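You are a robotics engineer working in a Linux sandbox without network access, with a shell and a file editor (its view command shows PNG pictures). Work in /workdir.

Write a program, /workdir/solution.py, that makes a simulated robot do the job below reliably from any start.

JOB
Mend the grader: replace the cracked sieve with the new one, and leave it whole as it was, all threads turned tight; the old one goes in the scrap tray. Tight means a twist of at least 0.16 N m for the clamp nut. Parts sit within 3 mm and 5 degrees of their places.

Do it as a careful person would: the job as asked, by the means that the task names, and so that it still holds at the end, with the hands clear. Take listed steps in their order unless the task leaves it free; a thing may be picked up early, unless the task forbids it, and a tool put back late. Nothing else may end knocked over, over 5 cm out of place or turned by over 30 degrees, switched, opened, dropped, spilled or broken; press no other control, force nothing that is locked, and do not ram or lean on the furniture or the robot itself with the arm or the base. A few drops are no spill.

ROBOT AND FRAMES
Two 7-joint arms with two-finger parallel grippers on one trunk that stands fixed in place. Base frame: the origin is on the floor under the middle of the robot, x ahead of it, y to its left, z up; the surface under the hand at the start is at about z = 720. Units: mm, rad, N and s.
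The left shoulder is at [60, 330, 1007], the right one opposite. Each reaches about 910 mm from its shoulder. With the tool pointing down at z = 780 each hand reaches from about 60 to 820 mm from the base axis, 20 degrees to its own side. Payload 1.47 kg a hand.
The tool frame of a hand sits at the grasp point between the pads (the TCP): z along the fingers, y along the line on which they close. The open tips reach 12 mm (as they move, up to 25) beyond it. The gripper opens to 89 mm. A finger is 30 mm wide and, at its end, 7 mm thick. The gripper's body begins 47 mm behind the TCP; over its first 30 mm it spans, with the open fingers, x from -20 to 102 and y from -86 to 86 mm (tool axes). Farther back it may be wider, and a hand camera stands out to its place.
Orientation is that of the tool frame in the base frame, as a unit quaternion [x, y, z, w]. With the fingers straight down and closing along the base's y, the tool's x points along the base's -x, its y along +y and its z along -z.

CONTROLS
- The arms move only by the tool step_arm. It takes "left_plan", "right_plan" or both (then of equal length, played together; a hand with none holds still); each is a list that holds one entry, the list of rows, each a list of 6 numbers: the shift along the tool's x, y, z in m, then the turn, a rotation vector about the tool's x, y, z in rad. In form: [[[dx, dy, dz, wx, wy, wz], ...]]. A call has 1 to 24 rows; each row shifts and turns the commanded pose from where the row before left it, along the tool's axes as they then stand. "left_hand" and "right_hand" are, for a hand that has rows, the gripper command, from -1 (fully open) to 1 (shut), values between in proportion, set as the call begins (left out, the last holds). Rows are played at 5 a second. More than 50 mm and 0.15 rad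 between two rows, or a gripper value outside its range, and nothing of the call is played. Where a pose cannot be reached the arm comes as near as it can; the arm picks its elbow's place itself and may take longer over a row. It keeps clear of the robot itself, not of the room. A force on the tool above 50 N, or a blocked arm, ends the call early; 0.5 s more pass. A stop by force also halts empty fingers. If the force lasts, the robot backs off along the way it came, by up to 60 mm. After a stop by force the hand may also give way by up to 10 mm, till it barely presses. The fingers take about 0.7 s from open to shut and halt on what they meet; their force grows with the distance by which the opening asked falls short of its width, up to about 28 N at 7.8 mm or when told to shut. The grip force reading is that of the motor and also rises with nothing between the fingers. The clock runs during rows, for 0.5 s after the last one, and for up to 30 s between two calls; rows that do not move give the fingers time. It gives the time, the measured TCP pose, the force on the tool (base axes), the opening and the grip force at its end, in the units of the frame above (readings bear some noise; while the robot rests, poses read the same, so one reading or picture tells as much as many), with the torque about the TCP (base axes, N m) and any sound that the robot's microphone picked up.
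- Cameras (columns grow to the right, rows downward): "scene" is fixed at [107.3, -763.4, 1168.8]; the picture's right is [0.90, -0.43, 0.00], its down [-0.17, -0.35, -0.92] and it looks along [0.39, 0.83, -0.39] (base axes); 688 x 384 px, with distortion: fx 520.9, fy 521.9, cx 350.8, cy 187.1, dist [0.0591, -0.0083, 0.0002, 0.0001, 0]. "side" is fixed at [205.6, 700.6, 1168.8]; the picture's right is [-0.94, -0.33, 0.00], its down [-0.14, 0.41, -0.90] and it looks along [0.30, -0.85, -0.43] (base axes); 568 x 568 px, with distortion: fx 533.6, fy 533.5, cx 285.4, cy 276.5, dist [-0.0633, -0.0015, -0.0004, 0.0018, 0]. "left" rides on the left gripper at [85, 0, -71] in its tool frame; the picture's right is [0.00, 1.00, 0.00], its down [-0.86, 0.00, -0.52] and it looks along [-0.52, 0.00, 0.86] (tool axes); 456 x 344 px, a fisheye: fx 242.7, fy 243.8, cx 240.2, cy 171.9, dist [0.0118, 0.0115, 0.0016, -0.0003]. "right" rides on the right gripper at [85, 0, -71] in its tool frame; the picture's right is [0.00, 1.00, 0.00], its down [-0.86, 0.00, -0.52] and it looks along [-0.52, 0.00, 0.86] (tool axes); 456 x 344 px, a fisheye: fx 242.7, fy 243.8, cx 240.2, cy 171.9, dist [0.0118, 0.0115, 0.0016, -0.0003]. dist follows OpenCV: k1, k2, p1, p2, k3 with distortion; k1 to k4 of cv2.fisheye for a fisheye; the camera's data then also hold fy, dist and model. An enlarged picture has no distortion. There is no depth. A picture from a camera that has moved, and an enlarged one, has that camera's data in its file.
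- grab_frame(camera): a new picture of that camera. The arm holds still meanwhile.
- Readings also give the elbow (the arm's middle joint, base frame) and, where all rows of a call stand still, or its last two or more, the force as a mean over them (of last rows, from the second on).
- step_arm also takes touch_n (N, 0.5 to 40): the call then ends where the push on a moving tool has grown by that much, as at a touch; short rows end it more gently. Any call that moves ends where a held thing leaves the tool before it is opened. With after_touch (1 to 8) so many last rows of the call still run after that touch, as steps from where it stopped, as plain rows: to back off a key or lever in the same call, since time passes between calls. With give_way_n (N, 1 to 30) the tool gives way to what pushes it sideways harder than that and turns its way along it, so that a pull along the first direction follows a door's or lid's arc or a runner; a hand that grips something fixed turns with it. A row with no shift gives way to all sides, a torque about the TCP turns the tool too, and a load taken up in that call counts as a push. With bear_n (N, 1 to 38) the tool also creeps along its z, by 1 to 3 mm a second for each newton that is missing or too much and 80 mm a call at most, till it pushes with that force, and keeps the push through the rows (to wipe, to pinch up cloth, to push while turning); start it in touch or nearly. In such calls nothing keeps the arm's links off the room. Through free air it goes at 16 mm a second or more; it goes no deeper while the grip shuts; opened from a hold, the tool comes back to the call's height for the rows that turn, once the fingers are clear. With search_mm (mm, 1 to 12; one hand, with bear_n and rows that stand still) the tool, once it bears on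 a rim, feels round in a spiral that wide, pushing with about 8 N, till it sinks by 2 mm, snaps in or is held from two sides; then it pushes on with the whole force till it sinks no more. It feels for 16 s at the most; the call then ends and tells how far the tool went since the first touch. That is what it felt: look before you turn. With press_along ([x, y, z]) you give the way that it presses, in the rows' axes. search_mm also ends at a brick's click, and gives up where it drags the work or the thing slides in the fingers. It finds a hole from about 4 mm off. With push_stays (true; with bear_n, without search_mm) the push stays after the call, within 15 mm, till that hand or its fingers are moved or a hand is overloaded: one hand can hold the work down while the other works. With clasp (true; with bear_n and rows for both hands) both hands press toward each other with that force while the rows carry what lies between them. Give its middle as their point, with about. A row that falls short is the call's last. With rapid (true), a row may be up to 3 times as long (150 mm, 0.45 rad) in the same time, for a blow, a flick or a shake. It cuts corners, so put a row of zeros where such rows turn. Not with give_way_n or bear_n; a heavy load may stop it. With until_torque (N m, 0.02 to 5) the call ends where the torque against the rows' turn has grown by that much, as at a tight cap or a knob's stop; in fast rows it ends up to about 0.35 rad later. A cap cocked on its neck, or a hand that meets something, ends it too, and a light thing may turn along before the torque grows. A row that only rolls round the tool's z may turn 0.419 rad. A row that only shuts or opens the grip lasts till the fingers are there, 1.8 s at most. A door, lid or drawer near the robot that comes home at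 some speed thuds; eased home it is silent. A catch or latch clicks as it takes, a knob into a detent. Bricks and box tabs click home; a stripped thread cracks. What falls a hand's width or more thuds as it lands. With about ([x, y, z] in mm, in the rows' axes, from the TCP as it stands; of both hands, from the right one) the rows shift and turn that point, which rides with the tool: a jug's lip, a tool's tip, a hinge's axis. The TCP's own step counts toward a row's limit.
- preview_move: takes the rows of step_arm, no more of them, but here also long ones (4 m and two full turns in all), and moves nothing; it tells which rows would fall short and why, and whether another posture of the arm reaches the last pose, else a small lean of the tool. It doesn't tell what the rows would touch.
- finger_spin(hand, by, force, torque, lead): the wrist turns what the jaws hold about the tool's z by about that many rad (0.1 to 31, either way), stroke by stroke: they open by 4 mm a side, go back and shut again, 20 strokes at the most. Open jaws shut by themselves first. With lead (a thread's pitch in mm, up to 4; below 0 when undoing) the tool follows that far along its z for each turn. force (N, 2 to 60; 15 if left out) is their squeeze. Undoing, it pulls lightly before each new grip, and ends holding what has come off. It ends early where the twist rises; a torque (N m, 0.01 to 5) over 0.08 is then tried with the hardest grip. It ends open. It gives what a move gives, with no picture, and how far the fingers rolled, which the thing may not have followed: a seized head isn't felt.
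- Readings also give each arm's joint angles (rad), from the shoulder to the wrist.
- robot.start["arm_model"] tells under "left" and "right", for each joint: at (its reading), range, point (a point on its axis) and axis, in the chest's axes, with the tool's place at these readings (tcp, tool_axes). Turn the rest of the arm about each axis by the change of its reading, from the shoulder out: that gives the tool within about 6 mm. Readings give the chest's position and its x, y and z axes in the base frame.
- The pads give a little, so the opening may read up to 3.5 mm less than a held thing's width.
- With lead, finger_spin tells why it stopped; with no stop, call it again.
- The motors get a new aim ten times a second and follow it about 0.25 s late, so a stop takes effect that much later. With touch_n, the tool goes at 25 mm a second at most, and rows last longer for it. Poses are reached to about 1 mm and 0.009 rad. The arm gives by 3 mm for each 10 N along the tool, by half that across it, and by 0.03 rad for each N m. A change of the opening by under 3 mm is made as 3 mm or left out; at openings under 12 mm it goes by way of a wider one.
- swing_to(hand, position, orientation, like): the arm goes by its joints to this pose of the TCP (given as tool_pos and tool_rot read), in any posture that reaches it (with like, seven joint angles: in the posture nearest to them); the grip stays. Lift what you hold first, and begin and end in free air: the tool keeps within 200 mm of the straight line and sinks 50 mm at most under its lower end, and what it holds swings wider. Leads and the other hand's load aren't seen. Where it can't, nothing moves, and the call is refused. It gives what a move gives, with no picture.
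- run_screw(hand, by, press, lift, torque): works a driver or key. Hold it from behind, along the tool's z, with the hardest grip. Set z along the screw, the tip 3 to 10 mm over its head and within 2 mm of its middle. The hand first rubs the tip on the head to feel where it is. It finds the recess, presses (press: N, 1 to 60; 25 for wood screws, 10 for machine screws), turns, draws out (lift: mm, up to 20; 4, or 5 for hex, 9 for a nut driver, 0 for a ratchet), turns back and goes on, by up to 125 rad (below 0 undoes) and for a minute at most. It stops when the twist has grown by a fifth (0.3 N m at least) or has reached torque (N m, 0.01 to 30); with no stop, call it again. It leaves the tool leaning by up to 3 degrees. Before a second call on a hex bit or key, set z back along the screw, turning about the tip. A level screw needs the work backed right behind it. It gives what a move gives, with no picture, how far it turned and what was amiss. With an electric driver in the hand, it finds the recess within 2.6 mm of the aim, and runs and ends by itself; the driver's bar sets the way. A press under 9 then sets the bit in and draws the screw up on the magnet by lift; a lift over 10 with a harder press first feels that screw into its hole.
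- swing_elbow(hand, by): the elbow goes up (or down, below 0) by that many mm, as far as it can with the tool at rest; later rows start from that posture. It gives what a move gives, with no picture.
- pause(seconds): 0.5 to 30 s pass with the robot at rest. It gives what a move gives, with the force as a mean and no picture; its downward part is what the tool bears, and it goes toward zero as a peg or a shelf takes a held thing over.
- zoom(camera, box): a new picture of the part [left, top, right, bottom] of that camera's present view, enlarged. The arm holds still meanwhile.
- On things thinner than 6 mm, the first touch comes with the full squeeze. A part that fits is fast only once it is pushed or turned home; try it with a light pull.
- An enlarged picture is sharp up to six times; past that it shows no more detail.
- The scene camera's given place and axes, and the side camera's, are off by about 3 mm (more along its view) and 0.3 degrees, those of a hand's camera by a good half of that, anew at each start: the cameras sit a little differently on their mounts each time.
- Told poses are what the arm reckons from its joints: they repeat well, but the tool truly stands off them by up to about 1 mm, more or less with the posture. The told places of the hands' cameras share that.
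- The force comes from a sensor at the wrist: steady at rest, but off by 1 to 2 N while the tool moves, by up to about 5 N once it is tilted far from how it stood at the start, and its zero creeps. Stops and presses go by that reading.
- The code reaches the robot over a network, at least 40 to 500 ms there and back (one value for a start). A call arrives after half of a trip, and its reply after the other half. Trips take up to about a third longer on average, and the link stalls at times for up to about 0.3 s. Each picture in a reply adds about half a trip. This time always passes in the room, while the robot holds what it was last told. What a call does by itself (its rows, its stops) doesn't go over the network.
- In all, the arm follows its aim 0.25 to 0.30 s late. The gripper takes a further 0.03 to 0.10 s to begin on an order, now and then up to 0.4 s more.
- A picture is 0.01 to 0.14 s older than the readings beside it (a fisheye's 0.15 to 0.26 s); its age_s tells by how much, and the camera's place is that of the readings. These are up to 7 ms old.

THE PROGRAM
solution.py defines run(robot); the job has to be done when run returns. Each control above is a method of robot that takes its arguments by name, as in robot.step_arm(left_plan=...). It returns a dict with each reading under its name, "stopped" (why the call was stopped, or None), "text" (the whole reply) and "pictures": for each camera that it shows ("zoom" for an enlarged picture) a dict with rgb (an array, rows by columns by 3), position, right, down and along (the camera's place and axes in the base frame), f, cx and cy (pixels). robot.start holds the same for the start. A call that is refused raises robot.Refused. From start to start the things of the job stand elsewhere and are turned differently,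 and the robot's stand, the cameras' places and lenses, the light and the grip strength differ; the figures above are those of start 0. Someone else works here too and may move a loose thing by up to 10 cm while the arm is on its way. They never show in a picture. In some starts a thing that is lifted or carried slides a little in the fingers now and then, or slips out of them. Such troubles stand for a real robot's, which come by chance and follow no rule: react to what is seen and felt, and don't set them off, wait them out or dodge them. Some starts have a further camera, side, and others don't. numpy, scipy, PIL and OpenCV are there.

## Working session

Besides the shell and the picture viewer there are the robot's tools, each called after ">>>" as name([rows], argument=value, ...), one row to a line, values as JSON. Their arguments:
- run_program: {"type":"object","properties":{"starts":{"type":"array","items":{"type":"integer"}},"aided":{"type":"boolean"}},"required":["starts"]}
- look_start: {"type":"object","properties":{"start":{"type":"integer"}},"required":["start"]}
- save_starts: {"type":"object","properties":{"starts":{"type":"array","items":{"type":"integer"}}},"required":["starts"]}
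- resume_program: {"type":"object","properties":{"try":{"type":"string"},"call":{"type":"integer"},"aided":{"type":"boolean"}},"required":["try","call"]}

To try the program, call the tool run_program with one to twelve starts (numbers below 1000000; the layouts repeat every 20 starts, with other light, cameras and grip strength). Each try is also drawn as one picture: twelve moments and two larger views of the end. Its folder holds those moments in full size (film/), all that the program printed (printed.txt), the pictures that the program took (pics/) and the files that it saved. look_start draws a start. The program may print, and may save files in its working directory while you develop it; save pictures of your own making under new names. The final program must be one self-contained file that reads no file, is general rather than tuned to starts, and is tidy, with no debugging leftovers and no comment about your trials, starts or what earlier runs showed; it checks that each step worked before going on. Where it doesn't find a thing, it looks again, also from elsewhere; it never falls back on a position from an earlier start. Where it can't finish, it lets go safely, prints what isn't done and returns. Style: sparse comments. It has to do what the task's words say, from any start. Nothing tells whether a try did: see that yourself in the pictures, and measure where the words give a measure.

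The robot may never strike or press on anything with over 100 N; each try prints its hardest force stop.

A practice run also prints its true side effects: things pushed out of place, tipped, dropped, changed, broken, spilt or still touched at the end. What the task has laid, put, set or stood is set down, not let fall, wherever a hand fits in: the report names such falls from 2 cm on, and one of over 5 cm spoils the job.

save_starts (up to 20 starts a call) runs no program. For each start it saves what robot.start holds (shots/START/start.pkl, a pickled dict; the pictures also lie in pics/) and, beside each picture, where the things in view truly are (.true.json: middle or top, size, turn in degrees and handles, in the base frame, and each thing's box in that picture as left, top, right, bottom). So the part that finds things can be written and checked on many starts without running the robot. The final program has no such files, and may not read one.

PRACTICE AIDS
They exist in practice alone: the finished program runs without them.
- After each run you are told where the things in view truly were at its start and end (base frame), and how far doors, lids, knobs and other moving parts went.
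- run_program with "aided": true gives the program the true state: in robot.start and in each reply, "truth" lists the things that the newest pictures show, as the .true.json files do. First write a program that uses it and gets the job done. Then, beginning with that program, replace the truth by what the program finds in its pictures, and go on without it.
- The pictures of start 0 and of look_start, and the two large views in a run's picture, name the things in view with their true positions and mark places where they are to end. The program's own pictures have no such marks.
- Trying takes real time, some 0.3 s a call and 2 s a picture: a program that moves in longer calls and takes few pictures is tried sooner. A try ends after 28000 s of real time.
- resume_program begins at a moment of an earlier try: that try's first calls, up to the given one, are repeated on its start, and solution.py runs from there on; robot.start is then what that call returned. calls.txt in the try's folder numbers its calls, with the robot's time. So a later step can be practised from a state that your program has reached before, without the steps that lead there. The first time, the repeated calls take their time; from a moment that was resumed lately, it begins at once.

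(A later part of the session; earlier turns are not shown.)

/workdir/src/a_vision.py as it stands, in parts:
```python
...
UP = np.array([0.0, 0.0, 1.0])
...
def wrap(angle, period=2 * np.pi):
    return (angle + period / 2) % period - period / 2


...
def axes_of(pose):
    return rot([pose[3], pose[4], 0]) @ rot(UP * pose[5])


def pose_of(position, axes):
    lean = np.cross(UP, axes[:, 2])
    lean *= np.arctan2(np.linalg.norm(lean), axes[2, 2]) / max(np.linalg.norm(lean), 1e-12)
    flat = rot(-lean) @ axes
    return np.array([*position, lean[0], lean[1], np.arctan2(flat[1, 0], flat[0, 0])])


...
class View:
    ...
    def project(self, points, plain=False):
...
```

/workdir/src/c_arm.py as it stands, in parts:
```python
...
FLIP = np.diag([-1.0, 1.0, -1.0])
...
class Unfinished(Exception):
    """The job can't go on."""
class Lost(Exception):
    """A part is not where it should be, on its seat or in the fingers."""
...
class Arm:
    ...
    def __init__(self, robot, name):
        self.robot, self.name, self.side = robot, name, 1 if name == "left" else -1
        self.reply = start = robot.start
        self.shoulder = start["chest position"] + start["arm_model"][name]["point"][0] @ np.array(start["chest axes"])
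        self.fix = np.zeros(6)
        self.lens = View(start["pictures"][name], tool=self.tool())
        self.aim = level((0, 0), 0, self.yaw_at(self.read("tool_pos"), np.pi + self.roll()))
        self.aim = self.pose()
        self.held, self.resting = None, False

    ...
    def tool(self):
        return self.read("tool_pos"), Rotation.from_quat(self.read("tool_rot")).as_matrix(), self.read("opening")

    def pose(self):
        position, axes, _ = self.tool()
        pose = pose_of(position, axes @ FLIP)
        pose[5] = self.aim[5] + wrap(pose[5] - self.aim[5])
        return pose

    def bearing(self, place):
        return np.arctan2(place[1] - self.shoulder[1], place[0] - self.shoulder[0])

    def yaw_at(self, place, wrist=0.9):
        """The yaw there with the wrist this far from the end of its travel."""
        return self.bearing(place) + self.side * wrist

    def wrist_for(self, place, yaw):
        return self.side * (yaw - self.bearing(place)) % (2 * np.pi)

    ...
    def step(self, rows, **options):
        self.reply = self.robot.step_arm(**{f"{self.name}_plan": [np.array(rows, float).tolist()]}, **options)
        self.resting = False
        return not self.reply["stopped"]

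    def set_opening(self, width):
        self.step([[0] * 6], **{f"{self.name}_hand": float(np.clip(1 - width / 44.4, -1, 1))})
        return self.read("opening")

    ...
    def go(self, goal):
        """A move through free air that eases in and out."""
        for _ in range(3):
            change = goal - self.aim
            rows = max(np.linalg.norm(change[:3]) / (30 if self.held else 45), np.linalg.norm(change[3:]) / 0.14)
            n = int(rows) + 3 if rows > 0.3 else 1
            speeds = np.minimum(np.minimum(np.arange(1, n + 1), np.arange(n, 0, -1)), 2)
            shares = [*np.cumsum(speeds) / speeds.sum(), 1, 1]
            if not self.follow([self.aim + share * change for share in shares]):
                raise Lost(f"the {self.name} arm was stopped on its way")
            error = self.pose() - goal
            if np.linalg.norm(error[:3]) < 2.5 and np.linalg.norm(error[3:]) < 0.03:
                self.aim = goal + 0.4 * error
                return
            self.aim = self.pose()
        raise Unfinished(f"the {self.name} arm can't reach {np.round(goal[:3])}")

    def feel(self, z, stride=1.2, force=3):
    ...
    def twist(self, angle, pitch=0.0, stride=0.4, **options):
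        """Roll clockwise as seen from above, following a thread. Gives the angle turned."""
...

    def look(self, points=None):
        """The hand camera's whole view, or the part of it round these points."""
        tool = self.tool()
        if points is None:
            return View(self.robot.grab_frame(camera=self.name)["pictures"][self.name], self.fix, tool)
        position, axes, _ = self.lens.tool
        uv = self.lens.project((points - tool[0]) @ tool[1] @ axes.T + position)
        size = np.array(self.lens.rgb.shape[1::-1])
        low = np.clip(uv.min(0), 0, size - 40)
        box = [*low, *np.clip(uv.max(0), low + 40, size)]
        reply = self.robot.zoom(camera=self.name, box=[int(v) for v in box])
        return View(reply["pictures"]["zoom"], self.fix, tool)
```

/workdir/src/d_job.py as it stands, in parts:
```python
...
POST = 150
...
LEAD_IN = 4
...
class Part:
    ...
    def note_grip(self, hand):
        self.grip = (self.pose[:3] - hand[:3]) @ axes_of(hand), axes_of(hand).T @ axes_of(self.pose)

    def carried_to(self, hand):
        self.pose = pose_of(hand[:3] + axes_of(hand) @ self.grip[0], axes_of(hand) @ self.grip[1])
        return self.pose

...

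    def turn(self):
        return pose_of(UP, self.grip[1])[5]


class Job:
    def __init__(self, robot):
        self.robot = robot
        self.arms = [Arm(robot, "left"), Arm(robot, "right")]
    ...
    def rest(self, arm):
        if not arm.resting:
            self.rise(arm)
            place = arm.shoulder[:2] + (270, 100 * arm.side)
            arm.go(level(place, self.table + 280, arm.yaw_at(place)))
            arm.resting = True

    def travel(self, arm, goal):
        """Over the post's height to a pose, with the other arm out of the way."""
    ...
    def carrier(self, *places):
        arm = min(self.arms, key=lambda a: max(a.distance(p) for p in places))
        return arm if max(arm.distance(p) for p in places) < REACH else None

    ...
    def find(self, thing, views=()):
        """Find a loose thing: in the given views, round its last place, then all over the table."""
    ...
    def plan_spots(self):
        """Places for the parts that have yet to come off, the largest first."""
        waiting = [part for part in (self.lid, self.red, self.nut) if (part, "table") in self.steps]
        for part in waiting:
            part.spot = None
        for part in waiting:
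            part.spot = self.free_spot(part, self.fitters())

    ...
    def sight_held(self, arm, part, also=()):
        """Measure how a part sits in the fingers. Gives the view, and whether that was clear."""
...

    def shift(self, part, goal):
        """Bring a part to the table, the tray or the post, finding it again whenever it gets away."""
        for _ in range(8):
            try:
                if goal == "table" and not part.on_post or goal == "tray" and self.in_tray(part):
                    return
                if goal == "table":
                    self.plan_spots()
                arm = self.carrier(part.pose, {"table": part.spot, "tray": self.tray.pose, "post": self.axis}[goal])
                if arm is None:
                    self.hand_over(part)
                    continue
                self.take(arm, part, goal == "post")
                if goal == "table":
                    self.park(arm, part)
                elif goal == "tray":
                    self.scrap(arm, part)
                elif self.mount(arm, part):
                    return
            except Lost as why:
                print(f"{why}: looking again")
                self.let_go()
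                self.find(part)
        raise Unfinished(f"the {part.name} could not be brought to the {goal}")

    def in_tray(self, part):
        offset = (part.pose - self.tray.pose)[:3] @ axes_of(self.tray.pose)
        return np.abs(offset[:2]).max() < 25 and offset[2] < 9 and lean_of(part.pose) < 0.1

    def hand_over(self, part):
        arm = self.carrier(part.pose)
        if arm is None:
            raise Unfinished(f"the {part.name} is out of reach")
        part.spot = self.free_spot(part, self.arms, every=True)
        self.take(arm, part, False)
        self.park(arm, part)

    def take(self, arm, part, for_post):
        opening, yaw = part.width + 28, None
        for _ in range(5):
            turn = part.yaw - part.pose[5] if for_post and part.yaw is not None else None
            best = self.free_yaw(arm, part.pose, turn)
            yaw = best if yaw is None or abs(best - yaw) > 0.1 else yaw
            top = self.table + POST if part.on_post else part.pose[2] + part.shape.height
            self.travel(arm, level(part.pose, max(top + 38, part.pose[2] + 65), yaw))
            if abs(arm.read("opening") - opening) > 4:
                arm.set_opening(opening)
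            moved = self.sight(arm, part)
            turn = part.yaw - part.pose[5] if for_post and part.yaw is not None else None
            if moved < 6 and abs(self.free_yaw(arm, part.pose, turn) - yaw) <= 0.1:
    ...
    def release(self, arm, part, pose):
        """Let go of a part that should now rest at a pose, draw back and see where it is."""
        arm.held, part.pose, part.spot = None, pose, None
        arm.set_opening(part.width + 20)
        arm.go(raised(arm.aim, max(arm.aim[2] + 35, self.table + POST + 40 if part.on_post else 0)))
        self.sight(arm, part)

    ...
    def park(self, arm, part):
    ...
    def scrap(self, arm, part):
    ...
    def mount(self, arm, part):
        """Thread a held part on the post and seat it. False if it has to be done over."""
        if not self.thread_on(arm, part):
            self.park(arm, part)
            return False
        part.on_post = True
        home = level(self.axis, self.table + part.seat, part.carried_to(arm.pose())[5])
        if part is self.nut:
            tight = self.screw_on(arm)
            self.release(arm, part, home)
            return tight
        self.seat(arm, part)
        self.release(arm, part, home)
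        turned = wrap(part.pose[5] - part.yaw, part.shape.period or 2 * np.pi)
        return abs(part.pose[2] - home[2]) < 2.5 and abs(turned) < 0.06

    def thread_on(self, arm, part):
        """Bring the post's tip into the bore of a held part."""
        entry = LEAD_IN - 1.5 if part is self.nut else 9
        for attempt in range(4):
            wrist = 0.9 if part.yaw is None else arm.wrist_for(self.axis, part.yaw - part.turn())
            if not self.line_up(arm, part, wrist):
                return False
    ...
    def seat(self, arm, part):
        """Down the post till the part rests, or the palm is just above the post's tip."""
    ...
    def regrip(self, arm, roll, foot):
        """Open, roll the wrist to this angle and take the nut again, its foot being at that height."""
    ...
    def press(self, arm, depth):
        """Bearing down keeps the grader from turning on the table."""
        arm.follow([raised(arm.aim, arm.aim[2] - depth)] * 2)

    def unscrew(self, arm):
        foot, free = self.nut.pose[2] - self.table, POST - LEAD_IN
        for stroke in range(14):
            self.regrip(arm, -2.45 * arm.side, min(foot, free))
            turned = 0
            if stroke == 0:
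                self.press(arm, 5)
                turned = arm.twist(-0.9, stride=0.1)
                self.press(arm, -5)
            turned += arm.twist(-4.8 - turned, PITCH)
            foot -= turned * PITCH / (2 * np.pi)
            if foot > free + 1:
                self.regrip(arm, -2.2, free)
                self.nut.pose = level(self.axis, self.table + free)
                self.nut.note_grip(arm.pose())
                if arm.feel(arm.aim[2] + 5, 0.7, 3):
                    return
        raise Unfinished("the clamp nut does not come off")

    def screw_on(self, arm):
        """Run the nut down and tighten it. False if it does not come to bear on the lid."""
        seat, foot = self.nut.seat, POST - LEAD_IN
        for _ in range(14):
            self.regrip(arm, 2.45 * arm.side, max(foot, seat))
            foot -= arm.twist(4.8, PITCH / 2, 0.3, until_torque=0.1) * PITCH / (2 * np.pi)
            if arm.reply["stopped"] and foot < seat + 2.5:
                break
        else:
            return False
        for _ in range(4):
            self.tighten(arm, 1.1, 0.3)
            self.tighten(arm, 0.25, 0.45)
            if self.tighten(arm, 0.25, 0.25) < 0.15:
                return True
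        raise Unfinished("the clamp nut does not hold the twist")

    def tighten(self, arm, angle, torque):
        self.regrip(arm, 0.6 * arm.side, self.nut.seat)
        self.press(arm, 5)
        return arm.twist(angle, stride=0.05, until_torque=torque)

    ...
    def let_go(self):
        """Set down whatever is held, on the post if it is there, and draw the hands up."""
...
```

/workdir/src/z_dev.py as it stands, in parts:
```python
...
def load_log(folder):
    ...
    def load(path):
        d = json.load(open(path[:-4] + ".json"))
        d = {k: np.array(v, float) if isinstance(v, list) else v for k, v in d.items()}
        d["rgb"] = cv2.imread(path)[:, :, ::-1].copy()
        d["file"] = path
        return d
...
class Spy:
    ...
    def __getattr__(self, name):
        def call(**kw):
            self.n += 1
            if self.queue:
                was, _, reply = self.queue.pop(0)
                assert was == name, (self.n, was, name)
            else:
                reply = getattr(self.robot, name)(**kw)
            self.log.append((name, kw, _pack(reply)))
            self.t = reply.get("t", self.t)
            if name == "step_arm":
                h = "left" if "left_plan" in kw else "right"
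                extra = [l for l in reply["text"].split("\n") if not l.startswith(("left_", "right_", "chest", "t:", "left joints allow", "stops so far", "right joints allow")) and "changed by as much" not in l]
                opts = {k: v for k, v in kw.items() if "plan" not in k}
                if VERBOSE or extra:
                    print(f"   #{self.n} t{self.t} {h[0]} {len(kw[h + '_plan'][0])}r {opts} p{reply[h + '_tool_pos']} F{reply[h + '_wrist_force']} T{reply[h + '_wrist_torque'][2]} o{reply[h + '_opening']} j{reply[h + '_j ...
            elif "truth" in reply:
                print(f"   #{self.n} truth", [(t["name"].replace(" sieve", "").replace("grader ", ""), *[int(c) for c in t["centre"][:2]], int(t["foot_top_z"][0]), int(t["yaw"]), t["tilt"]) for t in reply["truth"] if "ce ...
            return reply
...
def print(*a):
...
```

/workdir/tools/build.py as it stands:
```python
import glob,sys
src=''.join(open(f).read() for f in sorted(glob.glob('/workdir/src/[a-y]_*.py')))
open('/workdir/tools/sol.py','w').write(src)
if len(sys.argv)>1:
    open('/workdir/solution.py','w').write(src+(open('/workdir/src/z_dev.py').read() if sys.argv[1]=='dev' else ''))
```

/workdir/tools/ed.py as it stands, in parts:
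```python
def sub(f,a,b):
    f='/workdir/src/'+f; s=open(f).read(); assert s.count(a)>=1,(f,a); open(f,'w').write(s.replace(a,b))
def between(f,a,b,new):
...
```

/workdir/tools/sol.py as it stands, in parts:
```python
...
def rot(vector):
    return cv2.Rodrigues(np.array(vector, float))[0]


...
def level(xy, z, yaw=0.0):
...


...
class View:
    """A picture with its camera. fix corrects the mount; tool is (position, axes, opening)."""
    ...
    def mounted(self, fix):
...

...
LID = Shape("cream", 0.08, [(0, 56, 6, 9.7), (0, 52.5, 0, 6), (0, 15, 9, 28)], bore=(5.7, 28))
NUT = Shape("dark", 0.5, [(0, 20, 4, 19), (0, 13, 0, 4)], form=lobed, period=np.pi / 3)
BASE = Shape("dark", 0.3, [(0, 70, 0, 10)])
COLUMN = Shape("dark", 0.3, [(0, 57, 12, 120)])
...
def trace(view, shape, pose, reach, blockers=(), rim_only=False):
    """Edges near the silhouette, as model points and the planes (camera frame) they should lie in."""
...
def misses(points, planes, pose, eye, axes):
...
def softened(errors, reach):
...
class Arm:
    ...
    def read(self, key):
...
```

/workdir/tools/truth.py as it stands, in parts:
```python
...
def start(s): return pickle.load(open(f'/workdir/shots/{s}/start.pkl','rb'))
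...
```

>>> run_program(starts=[4], aided=true)

```text
start 4: the program ran to its end; ended at 92 s after 32 calls; force stops 0; side effects: none; picture: runs/022_start4/film.png
truly, at the start (base frame, mm): green sieve middle [607.0, 50.0, 759.0], turned -90.0 degrees; blue sieve middle [607.0, 50.0, 780.0], turned -90.0 degrees; new sieve middle [560.0, -116.0, 733.0], turned 122.0 degrees; red sieve middle [607.0, 50.0, 822.0], turned -90.0 degrees; grader lid middle [607.0, 50.0, 844.0], turned -90.0 degrees; clamp nut middle [607.0, 50.0, 869.0], turned -90.0 degrees; cracked sieve middle [607.0, 50.0, 801.0], turned -90.0 degrees; scrap tray top [586.0, 278.0, 724.0], turned -119.0 degrees; scrap tray middle [586.0, 278.0, 737.0], turned -119.0 degrees; red plug middle [494.0, -296.0, 726.0], turned 0.0 degrees; grader base middle [607.0, 50.0, 795.0], turned -90.0 degrees; blue plug middle [588.0, -324.0, 726.0], turned 0.0 degrees; black plug middle [447.0, -406.0, 726.0], turned 0.0 degrees; thumb nut middle [547.0, 480.0, 728.0], turned -90.0 degrees
truly, at the end (base frame, mm): green sieve middle [607.0, 50.0, 759.0], turned -90.0 degrees; blue sieve middle [607.0, 50.0, 780.0], turned -90.0 degrees; new sieve middle [560.0, -116.0, 733.0], turned 122.0 degrees; red sieve middle [607.0, 50.0, 822.0], turned -90.0 degrees; grader lid middle [607.0, 50.0, 844.0], turned -90.0 degrees; clamp nut middle [607.0, 50.0, 869.0], turned -90.0 degrees; cracked sieve middle [607.0, 50.0, 801.0], turned -90.0 degrees; scrap tray top [586.0, 278.0, 724.0], turned -119.0 degrees; black plug middle [447.0, -406.0, 726.0], turned 0.0 degrees; red plug middle [494.0, -296.0, 726.0], turned 0.0 degrees; thumb nut middle [547.0, 480.0, 728.0], turned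 -90.0 degrees; green plug middle [541.0, -497.0, 726.0], turned 0.0 degrees; thumb nut middle [547.0, 560.0, 728.0], turned -90.0 degrees; blue plug middle [588.0, -324.0, 726.0], turned 0.0 degrees; scrap tray middle [586.0, 278.0, 737.0], turned -119.0 degrees; spindle middle [697.0, 475.0, 765.0], turned -90.0 degrees
3.3 [ 329.6  430.1 1000. ] [ 0.147 -0.728 -0.393  2.515 -0.264  1.319 -1.974]
swing 4.7 [ 329.8  429.8 1000. ] [-0.318 -0.663 -0.031  2.524 -0.017  1.279 -2.224] None []
8.0 [ 329.7 -430.   999.6] [ 0.66  -0.963 -0.721  2.484 -0.574  1.494 -1.646]
swing 10.0 [ 329.9 -429.8  999.5] [-0.312 -0.663 -0.035  2.525 -0.021  1.279 -2.225] None []
swing 14.8 [ 330.2 -430.   999.6] [ 2.101  0.784 -2.615  2.506  0.368  1.36  -2.616] None []
swing 19.4 [ 329.7 -430.1  999.9] [-0.316 -0.663 -0.03   2.524 -0.023  1.281 -2.222] None []
swing 21.4 [ 330.1 -430.2  999.9] [ 0.654 -0.955 -0.719  2.48  -0.569  1.491 -1.649] None []
swing 23.4 [ 330.1 -429.9 1000.2] [-0.318 -0.661 -0.028  2.522 -0.019  1.279 -2.224] None []
swing 27.6 [ 329.4 -430.3 1000.1] [-2.705  0.833  2.546  2.499 -0.433  1.396 -1.801] None []
swing 32.2 [ 329.7 -430.3  999.8] [-0.321 -0.66  -0.028  2.522 -0.017  1.283 -2.229] None []
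(607, 50) 915 [ 0.386  0.792  0.422  0.976 -0.297]
(470, -200) 915 [-0.061 -0.122  0.356  2.203  0.049]
(470, -200) 790 [-0.047  0.094  0.356  2.372 -0.052]
(470, -200) 915 [-0.047 -0.124  0.342  2.206  0.047]
(607, 50) 915 [ 0.363  0.792  0.464  0.991 -0.333]
(380, -30) 915 [ 0.112 -0.11   0.621  2.173  0.075]
(380, -30) 790 [ 0.136  0.14   0.618  2.337 -0.122]
(380, -30) 915 [ 0.12  -0.11   0.613  2.176  0.075]
(607, 50) 915 [ 0.358  0.799  0.478  0.983 -0.342]
(520, -330) 915 [-0.284 -0.024  0.283  2.103  0.007]
rest [-0.443 -0.665  0.075  2.522  0.044  1.283 -2.281]
(607, 50) 915 [ 0.311  0.819  0.574  0.977 -0.41 ]
(470, -200) 915 [-0.262 -0.136  0.548  2.203  0.082]
(470, -200) 790 [-0.237  0.103  0.546  2.37  -0.086]
(470, -200) 915 [-0.236 -0.134  0.524  2.203  0.077]
(607, 50) 915 [ 0.302  0.827  0.6    0.972 -0.435]
(380, -30) 915 [-0.08  -0.127  0.805  2.175  0.105]
(380, -30) 790 [-0.038  0.164  0.794  2.337 -0.182]
(380, -30) 915 [-0.065 -0.129  0.792  2.173  0.105]
(607, 50) 915 [ 0.283  0.833  0.639  0.977 -0.464]
(520, -330) 915 [-0.503 -0.024  0.497  2.101  0.016]
rest [-0.642 -0.677  0.229  2.517  0.145  1.297 -2.386]
```

```bash
cd /workdir; cat > tools/pivot.py <<'EOF'
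import json,numpy as np,glob,re,sys
np.set_printoptions(precision=2,suppress=True,linewidth=200)
from scipy.spatial.transform import Rotation as R
for d in sys.argv[1:]:
    log=json.load(open(d+'/log.json')); groups={}
    txt=open(d+'/log.txt').read()
    cal=re.findall(r"#(\d+) fit_mount fix .*?\['\[([\d.]+) ([-\d.]+)",txt)
    base=[t['centre'][:2] for t in log[0][2]['truth'] if t['name']=='red sieve'][0]
    for n,(name,kw,r) in enumerate(log):
        if name!='step_arm': continue
        h='left' if 'left_plan' in kw else 'right'
        rows=np.array(kw[h+'_plan'][0]); turn=-rows[:,5].sum()
        if abs(turn)>3.5 and 37<r[h+'_opening']<41 and not r['stopped'] and abs(rows[:,:2]).max()==0:
            p=log[n-1][2]; p0=np.array(p[h+'_tool_pos'][:2]); p1=np.array(r[h+'_tool_pos'][:2])
            Rm=np.array([[np.cos(turn),-np.sin(turn)],[np.sin(turn),np.cos(turn)]])
            a=p0-np.linalg.solve(Rm-np.eye(2),p1-p0)
            free=np.array(log[n-2][2][h+'_tool_pos'][:2]); F0=np.array(log[n-2][2][h+'_wrist_force'][:2])
            groups.setdefault((h,turn>0),[]).append([*(a-base),*(free-base),*(p0-base),*(p1-base),*(np.array(p[h+'_wrist_force'][:2])-F0),*(np.array(r[h+'_wrist_force'][:2])-F0)])
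    print(d[-7:],'cal',[(c[0],round(float(c[1])-base[0],1),round(float(c[2])-base[1],1)) for c in cal])
    for k,v in groups.items():
        v=np.array(v)[1:]; m=np.median(v,0)
        print('   ',k[0][0],'undo' if k[1] else 'do  ','pivot',m[:2],'sd',v[:,:2].std(0),'free',m[2:4],'p0',m[4:6],'p1',m[6:8],'F0',m[8:10],'F1',m[10:])
EOF
python tools/pivot.py runs/021_*
```

```text
start10 cal [('13', 0.8, -0.1), ('18', 0.8, -0.1), ('26', -0.8, -1.4)]
    r undo pivot [ 0.37 -0.26] sd [0.12 0.12] free [ 1.1 -0.1] p0 [0.35 0.05] p1 [ 0.65 -0.2 ] F0 [-2.7  -0.05] F1 [-1.35  0.55]
    r do   pivot [ 0.47 -0.49] sd [0.37 0.36] free [ 1.5 -0.2] p0 [1.2 0.1] p1 [-0.1  0.7] F0 [-0.1  0. ] F1 [-3.  1.]
start11 cal [('13', -0.1, -0.1), ('18', -0.1, -0.1), ('26', -0.9, 0.1)]
    l undo pivot [0.15 0.32] sd [0.15 0.15] free [-0.7  0.2] p0 [-0.7  0.3] p1 [0.  1.2] F0 [0.  0.1] F1 [2.2 1.4]
    l do   pivot [-0.03  0.15] sd [0.07 0.06] free [-0.7  0.1] p0 [-0.2  0.3] p1 [-0.2  0. ] F0 [2.1 0.2] F1 [2.2 0.9]
_start2 cal [('14', 0.9, -0.3), ('19', 0.9, -0.3), ('27', -0.3, 1.1)]
    r undo pivot [0.1  0.02] sd [0.12 0.25] free [0.2 1.1] p0 [0.5 0.8] p1 [ 1.  -0.4] F0 [-0.1  0. ] F1 [ 0.7 -2.2]
    r do   pivot [ 0.19 -0.05] sd [0.06 0.11] free [0. 1.] p0 [-0.2  0.1] p1 [ 0.  -0.4] F0 [-1.3 -2.3] F1 [-1.1 -3.1]
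_start4 cal [('13', -0.4, 0.1), ('18', -0.4, 0.1), ('26', -0.4, 0.5)]
    l undo pivot [-0.16 -0.15] sd [0.15 0.14] free [0.1 0.7] p0 [ 0.3 -0.1] p1 [ 0.  -0.5] F0 [ 1.9 -2.2] F1 [-0.7 -2.9]
_start6 cal [('14', -0.7, -0.4), ('19', -0.7, -0.4), ('27', 0.3, -0.1)]
    l undo pivot [ 0.07 -0.03] sd [0.2  0.14] free [-0.5 -0.1] p0 [-0.5  0. ] p1 [0.  0.5] F0 [-0.1  0. ] F1 [0.5 1.6]
    l do   pivot [ 0.09 -0.13] sd [0.15 0.12] free [-0.4 -0.2] p0 [ 0.1 -0.4] p1 [ 0.2 -0.1] F0 [ 0.8 -0.3] F1 [ 2.3 -0.4]
_start7 cal [('13', 0.1, -0.3), ('18', 0.1, -0.3), ('26', 1.5, 0.7)]
    l undo pivot [ 0.66 -0.26] sd [0.2  0.22] free [1.9 1.1] p0 [ 1.8 -0.3] p1 [ 0.7 -1.4] F0 [ 1.1 -2.9] F1 [-2.2 -4.3]
_start8 cal [('13', -0.3, -0.5), ('18', -0.3, -0.5), ('26', -0.9, 0.4)]
    l undo pivot [-0.19  0.11] sd [0.21 0.25] free [-0.7   0.65] p0 [-0.65 -0.05] p1 [-0.3  0.5] F0 [ 0.85 -2.5 ] F1 [ 2.4 -0.8]
    l do   pivot [-0.38  0.3 ] sd [0.07 0.1 ] free [-0.5  0.8] p0 [-0.3  0.8] p1 [-0.8  0.4] F0 [-0.1  0.1] F1 [-1.  -2.2]
_start9 cal [('14', 0.0, -0.9), ('19', 0.0, -0.9), ('27', 0.1, 0.4)]
    r undo pivot [ 0.15 -0.05] sd [0.13 0.16] free [0.4 0.2] p0 [0.2 0.2] p1 [ 0.6 -0.1] F0 [0.2 0.1] F1 [ 0.2 -1.1]
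    r do   pivot [ 0.27 -0.1 ] sd [0.1  0.05] free [0.4 0.6] p0 [ 0.3 -0.1] p1 [ 0.4 -0.1] F0 [-0.6 -1. ] F1 [0.7 0.5]
```

```bash
cd /workdir; python tools/build.py dev; cp solution.py tools/soldev.py; cat > tools/t_cal.py <<'EOF'
import sys,re,json; sys.path.insert(0,'/workdir/tools')
from sol import *
import soldev
np.set_printoptions(precision=2,suppress=True,linewidth=200)
def tool_at(log,n,h):
    while h+'_tool_pos' not in log[n][2]: n-=1
    r=log[n][2]; return np.array(r[h+'_tool_pos']),Rotation.from_quat(r[h+'_tool_rot']).as_matrix(),r[h+'_opening']
def fit2(views, items, rise, tilt, per):
    sigma = np.array([9, 9, rise] + [1.5] * 3 + [0.003] * 3 + [tilt]*2 + [per]*6
                     + [s for item in items for s in (item[2], item[2], 0.2, 0.2)])
    top=items[2][1][2]
    def unpack(x):
        x = x * sigma
        poses=[]
        for item, own in zip(items, x[17:].reshape(-1, 4)):
            p=item[1] + level(x[:2] + own[:2], x[2] + own[2], own[3])
            p[3:5]=x[9:11]; p[:2]+=(p[2]-top)*np.array([x[10],-x[9]])
            poses.append(p)
        return x[3:9], poses, x[11:17].reshape(3,2)
    def gaps(x):
        fix, poses, sh = unpack(x)
        return [np.concatenate([misses(*edges[:2], pose+level(s,0), *view.mounted(fix)) for edges, pose in zip(row, poses)])
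                for view, row, s in zip(views, seen, sh)]
    x = np.zeros(len(sigma))
    for reach in (5, 3, 1.5, 1.2):
        fix, poses, sh = unpack(x)
        for view in views: view.eye, view.axes = view.mounted(fix)
        seen = [[trace(view, item[0], pose+level(s,0), reach, item[3], True) for item, pose in zip(items, poses)] for view,s in zip(views,sh)]
        x = least_squares(lambda x: np.append(0.3 * softened(np.concatenate(gaps(x)), reach), x), x, max_nfev=30).x
    e=np.concatenate(gaps(x))
    return (*unpack(x), np.median(np.abs(e)), np.mean(np.abs(e)<0.5))
if __name__=='__main__':
  for d in sys.argv[1:]:
    log=soldev.load_log(d)
    base=np.array([t['centre'][:2] for t in log[0][2]['truth'] if t['name']=='red sieve'][0])
    zs=[n for n,(name,kw,r) in enumerate(log) if name=='zoom'][:6]
    for g in (zs[:3],zs[3:]):
        h=log[g[0]][1]['camera']
        if g[2]-g[0]>7: continue
        views=[View(log[n][2]['pictures']['zoom'],tool=tool_at(log,n,h)) for n in g]
        nut=level(base,858.5,0); 
        items=[(BASE,level(base,720),0.05,[(COLUMN,level(base,720))]),(LID,level(base,830),0.5,[(NUT,nut)]),(NUT,nut,0.05,())]
        for tilt,per in ((1e-6,1e-4),(0.005,1e-4),(0.005,0.5)):
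            fix,poses,sh,med,share=fit2(views,items,0.1,tilt,per)
            print(d[-7:],h[0],tilt,per,'nut',poses[2][:2]-base,'base',poses[0][:2]-base,'lid',poses[1][:2]-base,'fix',fix[:3],fix[3:]*1000,'per',sh.ravel(),'med %.3f %.2f'%(med,share))
EOF
python tools/t_cal.py runs/021_start{7,10,2,11}
```

```text
_start7 r 1e-06 0.0001 nut [ 0.09 -0.23] base [ 0.13 -0.26] lid [ 0.17 -0.21] fix [-0.99  0.17 -2.34] [-1.87 -2.77 -1.32] per [ 0.  0.  0. -0. -0.  0.] med 0.098 0.91
_start7 r 0.005 0.0001 nut [ 0.06 -0.2 ] base [ 0.33 -0.35] lid [ 0.17 -0.21] fix [-1.02  0.27 -2.35] [-1.16 -2.55 -1.15] per [ 0.  0.  0. -0. -0. -0.] med 0.095 0.92
_start7 r 0.005 0.5 nut [ 0.06 -0.19] base [ 0.33 -0.35] lid [ 0.18 -0.21] fix [-0.98  0.3  -2.33] [-1.2  -2.56 -1.17] per [-0.05  0.04  0.03 -0.06  0.02  0.02] med 0.098 0.92
_start7 l 1e-06 0.0001 nut [1.51 0.58] base [1.54 0.64] lid [1.51 0.49] fix [ 0.69 -0.01 -1.4 ] [-2.34 -1.02 -0.87] per [ 0. -0. -0.  0. -0. -0.] med 0.171 0.85
_start7 l 0.005 0.0001 nut [1.48 0.46] base [1.58 0.78] lid [1.51 0.46] fix [ 0.76 -0.07 -1.41] [-2.51 -1.3  -1.09] per [ 0. -0.  0.  0. -0. -0.] med 0.115 0.85
_start7 l 0.005 0.5 nut [1.45 0.45] base [1.57 0.78] lid [1.52 0.46] fix [ 0.74 -0.04 -1.41] [-2.57 -1.32 -1.09] per [-0.02 -0.05  0.04  0.07 -0.01 -0.02] med 0.113 0.86
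start10 r 1e-06 0.0001 nut [ 0.78 -0.12] base [ 0.77 -0.13] lid [ 0.71 -0.1 ] fix [-0.52 -0.71 -5.21] [-0.21 -0.58 -0.07] per [ 0.  0.  0. -0. -0.  0.] med 0.105 0.91
start10 r 0.005 0.0001 nut [ 0.78 -0.1 ] base [ 0.76 -0.18] lid [ 0.7  -0.09] fix [-0.53 -0.71 -5.22] [-0.23 -0.54 -0.08] per [ 0.  0.  0. -0. -0.  0.] med 0.100 0.91
start10 r 0.005 0.5 nut [ 0.76 -0.1 ] base [ 0.77 -0.18] lid [ 0.74 -0.1 ] fix [-0.5  -0.59 -5.18] [-0.14 -0.55 -0.13] per [-0.06  0.15 -0.01 -0.14  0.07 -0.  ] med 0.103 0.93
start10 l 1e-06 0.0001 nut [-0.76 -1.38] base [-0.79 -1.41] lid [-0.75 -1.39] fix [-1.26  0.24  0.66] [-2.95 -0.87  0.04] per [ 0. -0.  0.  0. -0. -0.] med 0.119 0.87
start10 l 0.005 0.0001 nut [-0.73 -1.34] base [-0.83 -1.49] lid [-0.74 -1.38] fix [-1.28  0.24  0.66] [-2.96 -0.76  0.12] per [ 0. -0.  0.  0. -0. -0.] med 0.110 0.88
start10 l 0.005 0.5 nut [-0.77 -1.33] base [-0.85 -1.49] lid [-0.74 -1.4 ] fix [-1.22  0.23  0.63] [-2.98 -0.81  0.02] per [ 0.11 -0.04 -0.02  0.04 -0.1  -0.  ] med 0.107 0.89
_start2 l 1e-06 0.0001 nut [ 0.93 -0.29] base [ 0.93 -0.27] lid [ 0.86 -0.35] fix [ 0.29 -0.25  2.44] [-1.79 -1.18 -0.85] per [ 0. -0. -0.  0. -0. -0.] med 0.177 0.89
_start2 l 0.005 0.0001 nut [ 0.92 -0.42] base [ 0.96 -0.21] lid [ 0.86 -0.35] fix [ 0.35 -0.15  2.37] [-1.52 -1.4  -1.  ] per [ 0. -0. -0.  0. -0. -0.] med 0.159 0.90
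_start2 l 0.005 0.5 nut [ 0.84 -0.29] base [ 0.95 -0.2 ] lid [ 0.81 -0.24] fix [ 0.37 -0.38  2.29] [-2.01 -1.58 -1.1 ] per [ 0.19  0.   -0.04  0.18 -0.14 -0.18] med 0.114 0.92
_start2 r 1e-06 0.0001 nut [-0.3   1.06] base [-0.31  1.11] lid [-0.23  1.16] fix [ 0.83  0.51 -0.69] [-1.63  1.5   0.63] per [-0.  0.  0.  0. -0. -0.] med 0.116 0.89
_start2 r 0.005 0.0001 nut [-0.28  0.97] base [-0.32  1.27] lid [-0.22  1.13] fix [ 0.85  0.55 -0.63] [-1.56  1.43  0.58] per [-0.  0.  0.  0.  0. -0.] med 0.112 0.91
_start2 r 0.005 0.5 nut [-0.27  0.97] base [-0.33  1.27] lid [-0.23  1.18] fix [ 0.78  0.48 -0.72] [-1.84  1.57  0.63] per [-0.04  0.04  0.06  0.07 -0.02 -0.1 ] med 0.105 0.91
start11 r 1e-06 0.0001 nut [-0.1  -0.16] base [-0.14 -0.14] lid [-0.03 -0.12] fix [-0.58 -0.25  2.08] [-1.77  0.36  0.52] per [-0.  0.  0.  0.  0. -0.] med 0.112 0.93
start11 r 0.005 0.0001 nut [-0.08 -0.17] base [-0.26 -0.1 ] lid [-0.03 -0.13] fix [-0.57 -0.22  2.07] [-1.61  0.3   0.49] per [-0.  0.  0.  0.  0. -0.] med 0.111 0.92
start11 r 0.005 0.5 nut [-0.07 -0.13] base [-0.26 -0.09] lid [-0.02 -0.13] fix [-0.55 -0.22  2.07] [-1.43  0.33  0.44] per [-0.05 -0.03  0.07  0.05 -0.01 -0.02] med 0.102 0.93
start11 l 1e-06 0.0001 nut [-0.88  0.1 ] base [-0.89  0.11] lid [-0.81  0.05] fix [ 0.99 -1.96  0.79] [ 0.74 -1.96 -1.54] per [ 0. -0.  0.  0. -0.  0.] med 0.117 0.85
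start11 l 0.005 0.0001 nut [-0.87  0.07] base [-0.93  0.16] lid [-0.81  0.05] fix [ 1.03 -1.95  0.8 ] [ 0.78 -2.1  -1.65] per [ 0. -0.  0.  0. -0.  0.] med 0.113 0.85
start11 l 0.005 0.5 nut [-0.88  0.07] base [-0.93  0.16] lid [-0.8   0.04] fix [ 0.99 -1.96  0.79] [ 0.51 -2.07 -1.62] per [-0.06 -0.05  0.02  0.07  0.03 -0.01] med 0.109 0.86
```

```bash
cd /workdir; cat > /tmp/t.py <<'EOF'
import sys; sys.path.insert(0,'/workdir/tools')
from t_cal import *
d='runs/021_start7'
log=soldev.load_log(d)
for n,(name,kw,r) in enumerate(log[:36]):
    if name in('zoom','grab_frame'):
        h=kw['camera']; p=list(r['pictures'].values())[0]; pos,ax,_=tool_at(log,n,h)
        print(n,h,pos,(p['position']-pos)@ax,p['along']@ax,p.get('age_s'),[k for k in r if 'tool' in k])
# forward kinematics from joint readings against the told pose
m=log[0][2]['arm_model']
def fk(h,q):
    a=m[h]; P=np.array(a['point']); A=np.array(a['axis']); t=np.array(a['tcp']); 
    for j in range(6,-1,-1):
        t=P[j]+rot(A[j]*(q[j]-a['at'][j]))@(t-P[j])
    return t+np.array([0,0,1007])
for n in list(range(20,50)):
    r=log[n][2]
    if 'left_tool_pos' in r: print(n,r['left_tool_pos'],fk('left',r['left_joint angles'])-r['left_tool_pos'],r['left_wrist_force'])
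EOF
python /tmp/t.py
```

```text
3 left [ 396.1  169.6 1010.2] [ 84.1    0.99 -72.1 ] [-0.52 -0.    0.86] 0.221 []
6 right [ 396.3 -169.4 1010.3] [ 85.8   -0.31 -70.  ] [-0.52 -0.    0.86] 0.165 []
9 right [505.4   0.3 914. ] [ 84.66   0.74 -70.01] [-0.52 -0.    0.86] 0.167 []
11 right [505.3   0.5 914.5] [ 84.71  -0.57 -70.03] [-0.52 -0.    0.86] 0.171 []
13 right [505.2   0.4 914.5] [ 85.74  -0.05 -70.04] [-0.52 -0.    0.86] 0.176 []
22 left [505.9  -0.5 915.3] [ 86.29   0.42 -71.92] [-0.52  0.    0.86] 0.238 []
24 left [506.6  -0.4 915.3] [ 84.98  -1.39 -71.92] [-0.52  0.    0.86] 0.232 []
26 left [506.1  -0.9 915.4] [ 84.27   0.39 -71.71] [-0.52 -0.    0.86] 0.243 []
29 left [508.    0.9 924.1] [ 84.09   0.35 -71.71] [-0.52 -0.    0.86] 0.23 []
33 left [509.6   1.2 885.6] [ 84.33   0.62 -71.81] [-0.52 -0.    0.86] 0.238 []
20 [506.4, -0.7, 915.5] [ 0.29 -0.38  0.48] [0.2, 0.0, 0.2]
21 [505.9, -0.5, 915.3] [0.51 0.35 0.24] [0.2, 0.0, 0.0]
23 [506.6, -0.4, 915.3] [-0.6  -0.23 -0.43] [0.4, 0.0, 0.0]
25 [506.1, -0.9, 915.4] [-0.05 -0.61  0.26] [0.5, 0.1, 0.0]
27 [508.0, 0.9, 924.1] [-0.63 -0.58 -0.24] [0.6, -0.1, 0.0]
28 [508.0, 0.9, 924.1] [-0.18  0.17 -0.34] [0.5, 0.0, 0.2]
30 [508.7, 1.7, 924.1] [-0.22  0.27 -0.34] [0.5, -0.2, 0.1]
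31 [508.9, 1.4, 892.3] [-0.51 -0.37 -0.09] [0.6, 0.1, 0.1]
32 [509.6, 1.2, 885.6] [-0.43  0.04 -0.15] [0.7, -0.1, 0.4]
34 [509.5, 0.3, 885.7] [-0.41 -0.19 -0.1 ] [3.4, -2.9, 0.6]
35 [508.8, 0.9, 885.0] [ 0.28  0.78 -0.19] [0.9, 0.1, 0.1]
36 [509.0, 1.2, 885.2] [-0.37 -0.04 -0.24] [0.6, 0.1, 0.4]
37 [508.8, 1.0, 885.3] [-0.07 -0.06  0.11] [0.4, 0.1, 0.1]
38 [508.1, -0.2, 885.5] [ 0.54 -0.01  0.06] [-0.4, -2.2, 0.0]
39 [508.1, -0.3, 885.5] [-0.02  0.08 -0.1 ] [-3.4, 1.3, 9.2]
40 [508.9, 0.4, 885.8] [0.33 0.09 0.11] [-3.1, 2.4, 9.4]
41 [508.9, 0.4, 885.8] [-0.15  0.09 -0.46] [-0.4, -0.3, 2.7]
42 [507.2, -2.0, 886.6] [ 0.1   0.7  -0.33] [-1.8, -2.8, 1.3]
43 [509.2, 1.4, 886.4] [ 0.06  0.28 -0.18] [0.6, 0.2, 0.1]
44 [509.1, 0.9, 886.4] [-0.31  0.42 -0.44] [0.6, 0.3, 0.1]
45 [508.9, 0.7, 886.3] [ 0.13 -0.05  0.17] [0.8, 0.3, 0.1]
46 [508.8, -0.2, 886.5] [-0.38 -0.04  0.14] [-0.6, -1.8, 2.5]
47 [507.4, -1.4, 888.0] [ 0.25 -0.55  0.24] [-1.9, -4.0, 1.7]
48 [507.4, -1.4, 888.0] [ 0.25 -0.55  0.24] [0.8, 0.3, 0.3]
49 [508.5, 1.2, 887.0] [ 0.18 -0.46 -0.04] [0.6, 0.2, 0.2]
```

```bash
cd /workdir; cat > /tmp/e3.py <<'EOF'
import sys; sys.path.insert(0,'/workdir/tools')
from ed import sub, between
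J='d_job.py'; A='c_arm.py'; V='a_vision.py'
sub(V,"sigma = np.array([9, 9, rise] + [1.5] * 3 + [0.003] * 3","sigma = np.array([9, 9, rise] + [2] * 3 + [0.003] * 3")
sub(A,'''        self.lens = View(start["pictures"][name], tool=self.tool())
''','''        self.lens = View(start["pictures"][name], tool=self.tool())
        self.mount = (self.lens.eye - self.tool()[0]) @ self.tool()[1]
''')
sub(A,'''        raise Unfinished(f"the {self.name} arm can't reach {np.round(goal[:3])}")
''','''        raise Lost(f"the {self.name} arm can't reach {np.round(goal[:3])}")

    def crooked(self):
        return abs(self.read("joint angles")[2])

    def straighten(self):
        """Bring the elbow back over the forearm, so that the shoulder stays clear of its limits."""
        like = [-self.side * self.bearing(self.aim), -0.7, 0, 2.5, 0, 1.3, self.wrist_for(self.aim, self.aim[5]) - np.pi]
        turn = Rotation.from_matrix(axes_of(self.aim) @ FLIP).as_quat()
        with suppress(self.robot.Refused):
            self.reply = self.robot.swing_to(hand=self.name, position=self.aim[:3].tolist(),
                                             orientation=turn.tolist(), like=[float(q) for q in like])

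    def weigh(self):
        """The mean downward pull on the tool."""
        self.step([[0] * 6] * 4)
        return -self.read("mean force")[2]
''')
between(A,"    def look(self, points=None):",None,'''    def look(self, points=None):
        """The hand camera's whole view, or the part of it round these points."""
        position, axes, _ = tool = self.tool()
        if points is None:
            picture = self.robot.grab_frame(camera=self.name)["pictures"][self.name]
        else:
            uv = self.lens.project((points - position) @ axes @ self.lens.tool[1].T + self.lens.tool[0])
            size = np.array(self.lens.rgb.shape[1::-1])
            low = np.clip(uv.min(0), 0, size - 40)
            box = [*low, *np.clip(uv.max(0), low + 40, size)]
            picture = self.robot.zoom(camera=self.name, box=[int(v) for v in box])["pictures"]["zoom"]
        # The camera's place is reckoned from the tool's, so that eye and hand agree.
        return View({**picture, "position": position + axes @ self.mount}, self.fix, tool)
''')
sub(J,'''            arm.go(level(place, self.table + 280, arm.yaw_at(place)))
''','''            arm.go(level(place, self.table + 280, arm.yaw_at(place)))
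            if arm.crooked() > 0.3:
                arm.straighten()
''')
sub(J,'''        opening, yaw = part.width + 28, None
''','''        opening, yaw = part.width + 28, None
        if arm.crooked() > 0.9:
            self.rest(arm)
''')
between(J,"    def shift(self, part, goal):","    def in_tray(self, part):",'''    def shift(self, part, goal):
        """Bring a part to the table, the tray or the post, finding it again whenever it gets away."""
        astray = False
        for _ in range(12):
            try:
                if astray:
                    self.let_go()
                    self.find(part)
                    astray = False
                if goal == "table" and not part.on_post or goal == "tray" and self.in_tray(part):
                    return
                if goal == "table":
                    self.plan_spots()
                arm = self.carrier(part.pose, {"table": part.spot, "tray": self.tray.pose, "post": self.axis}[goal])
                if arm is None:
                    self.hand_over(part)
                    continue
                self.take(arm, part, goal == "post")
                if goal == "table":
                    self.park(arm, part)
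                elif goal == "tray":
                    self.scrap(arm, part)
                elif self.mount(arm, part):
                    return
            except Lost as why:
                print(f"Looking again: {why}.")
                astray = True
        raise Unfinished(f"the {part.name} could not be brought to the {goal}")

''')
sub(J,'''    def turn(self):
        return pose_of(UP, self.grip[1])[5]
''','''    def turn(self):
        return pose_of(UP, self.grip[1])[5]

    def askew(self):
        """The turn that would bring it to the yaw that it is to have on the post."""
        return wrap(self.yaw - self.pose[5], self.shape.period or 2 * np.pi)
''')
sub(J,'''        self.seat(arm, part)
        self.release(arm, part, home)
        turned = wrap(part.pose[5] - part.yaw, part.shape.period or 2 * np.pi)
        return abs(part.pose[2] - home[2]) < 2.5 and abs(turned) < 0.06
''','''        self.seat(arm, part)
        for _ in range(2 if part.shape.holes else 0):
            self.sight_held(arm, part)
            if not 0.035 < abs(part.askew()) < 0.3:
                break
            arm.go(arm.aim + level((0, 0), 8, part.askew()))
            self.seat(arm, part)
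        home[5] = part.carried_to(arm.pose())[5]
        self.release(arm, part, home)
        return abs(part.pose[2] - home[2]) < 2.5 and abs(part.askew()) < 0.08
''')
sub(J,'''        home = level(self.axis, self.table + part.seat, part.carried_to(arm.pose())[5])
''','''        home = level(self.axis, self.table + part.seat)
''')
between(J,"            if foot > free + 1:","    def screw_on(self, arm):",'''            if foot > free + 1 and self.lifts_off(arm):
                return
        raise Unfinished("the clamp nut does not come off")

    def lifts_off(self, arm):
        """Pull the nut up a little. If its thread still holds, the hand feels the grader's weight."""
        free = POST - LEAD_IN
        arm.held = None
        arm.set_opening(self.nut.width + 14)
        empty = arm.weigh()
        self.regrip(arm, -2.2, free)
        self.nut.pose = level(self.axis, self.table + free)
        self.nut.note_grip(arm.pose())
        self.press(arm, -4)
        if arm.weigh() < empty + 2.5:
            return True
        self.press(arm, 4)
        return False

''')
sub(J,'''            self.tighten(arm, 0.25, 0.45)
''','''            self.tighten(arm, 0.25, 0.4)
''')
sub(J,'''        self.press(arm, 5)
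        return arm.twist(angle''','''        self.press(arm, 7)
        return arm.twist(angle''')
sub('z_dev.py','''            elif "truth" in reply:''','''            elif name == "swing_to":
                print(f"   #{self.n} swing {kw['hand']} {reply[kw['hand'] + '_joint angles']}")
            elif False:''')
EOF
python /tmp/e3.py && python tools/build.py dev && python -c "import ast;ast.parse(open('solution.py').read())"; python - <<'EOF'
import json
log=json.load(open('/workdir/runs/021_start7/log.json'))
print([ (k,v) for k,v in log[35][2].items() if 'force' in k]); print([ (k,v) for k,v in log[37][2].items() if 'force' in k]); print([ (k,v) for k,v in log[36][2].items() if 'force' in k])
EOF
```

```text
[('left_wrist_force', [0.9, 0.1, 0.1]), ('left_mean force', [1.32, -0.53, 0.42]), ('left_grasp_force', 0.0), ('right_wrist_force', [-0.4, -0.1, -0.2]), ('right_mean force', [-0.47, 0.06, -0.15]), ('right_grasp_force', 0.0)]
[('left_wrist_force', [0.4, 0.1, 0.1]), ('left_mean force', [0.52, 0.03, 0.19]), ('left_grasp_force', 0.1), ('right_wrist_force', [-0.4, 0.0, -0.1]), ('right_mean force', [-0.47, 0.06, -0.15]), ('right_grasp_force', 0.0)]
[('left_wrist_force', [0.6, 0.1, 0.4]), ('left_grasp_force', 0.2), ('right_wrist_force', [-0.4, 0.1, -0.1]), ('right_grasp_force', 0.0)]
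```

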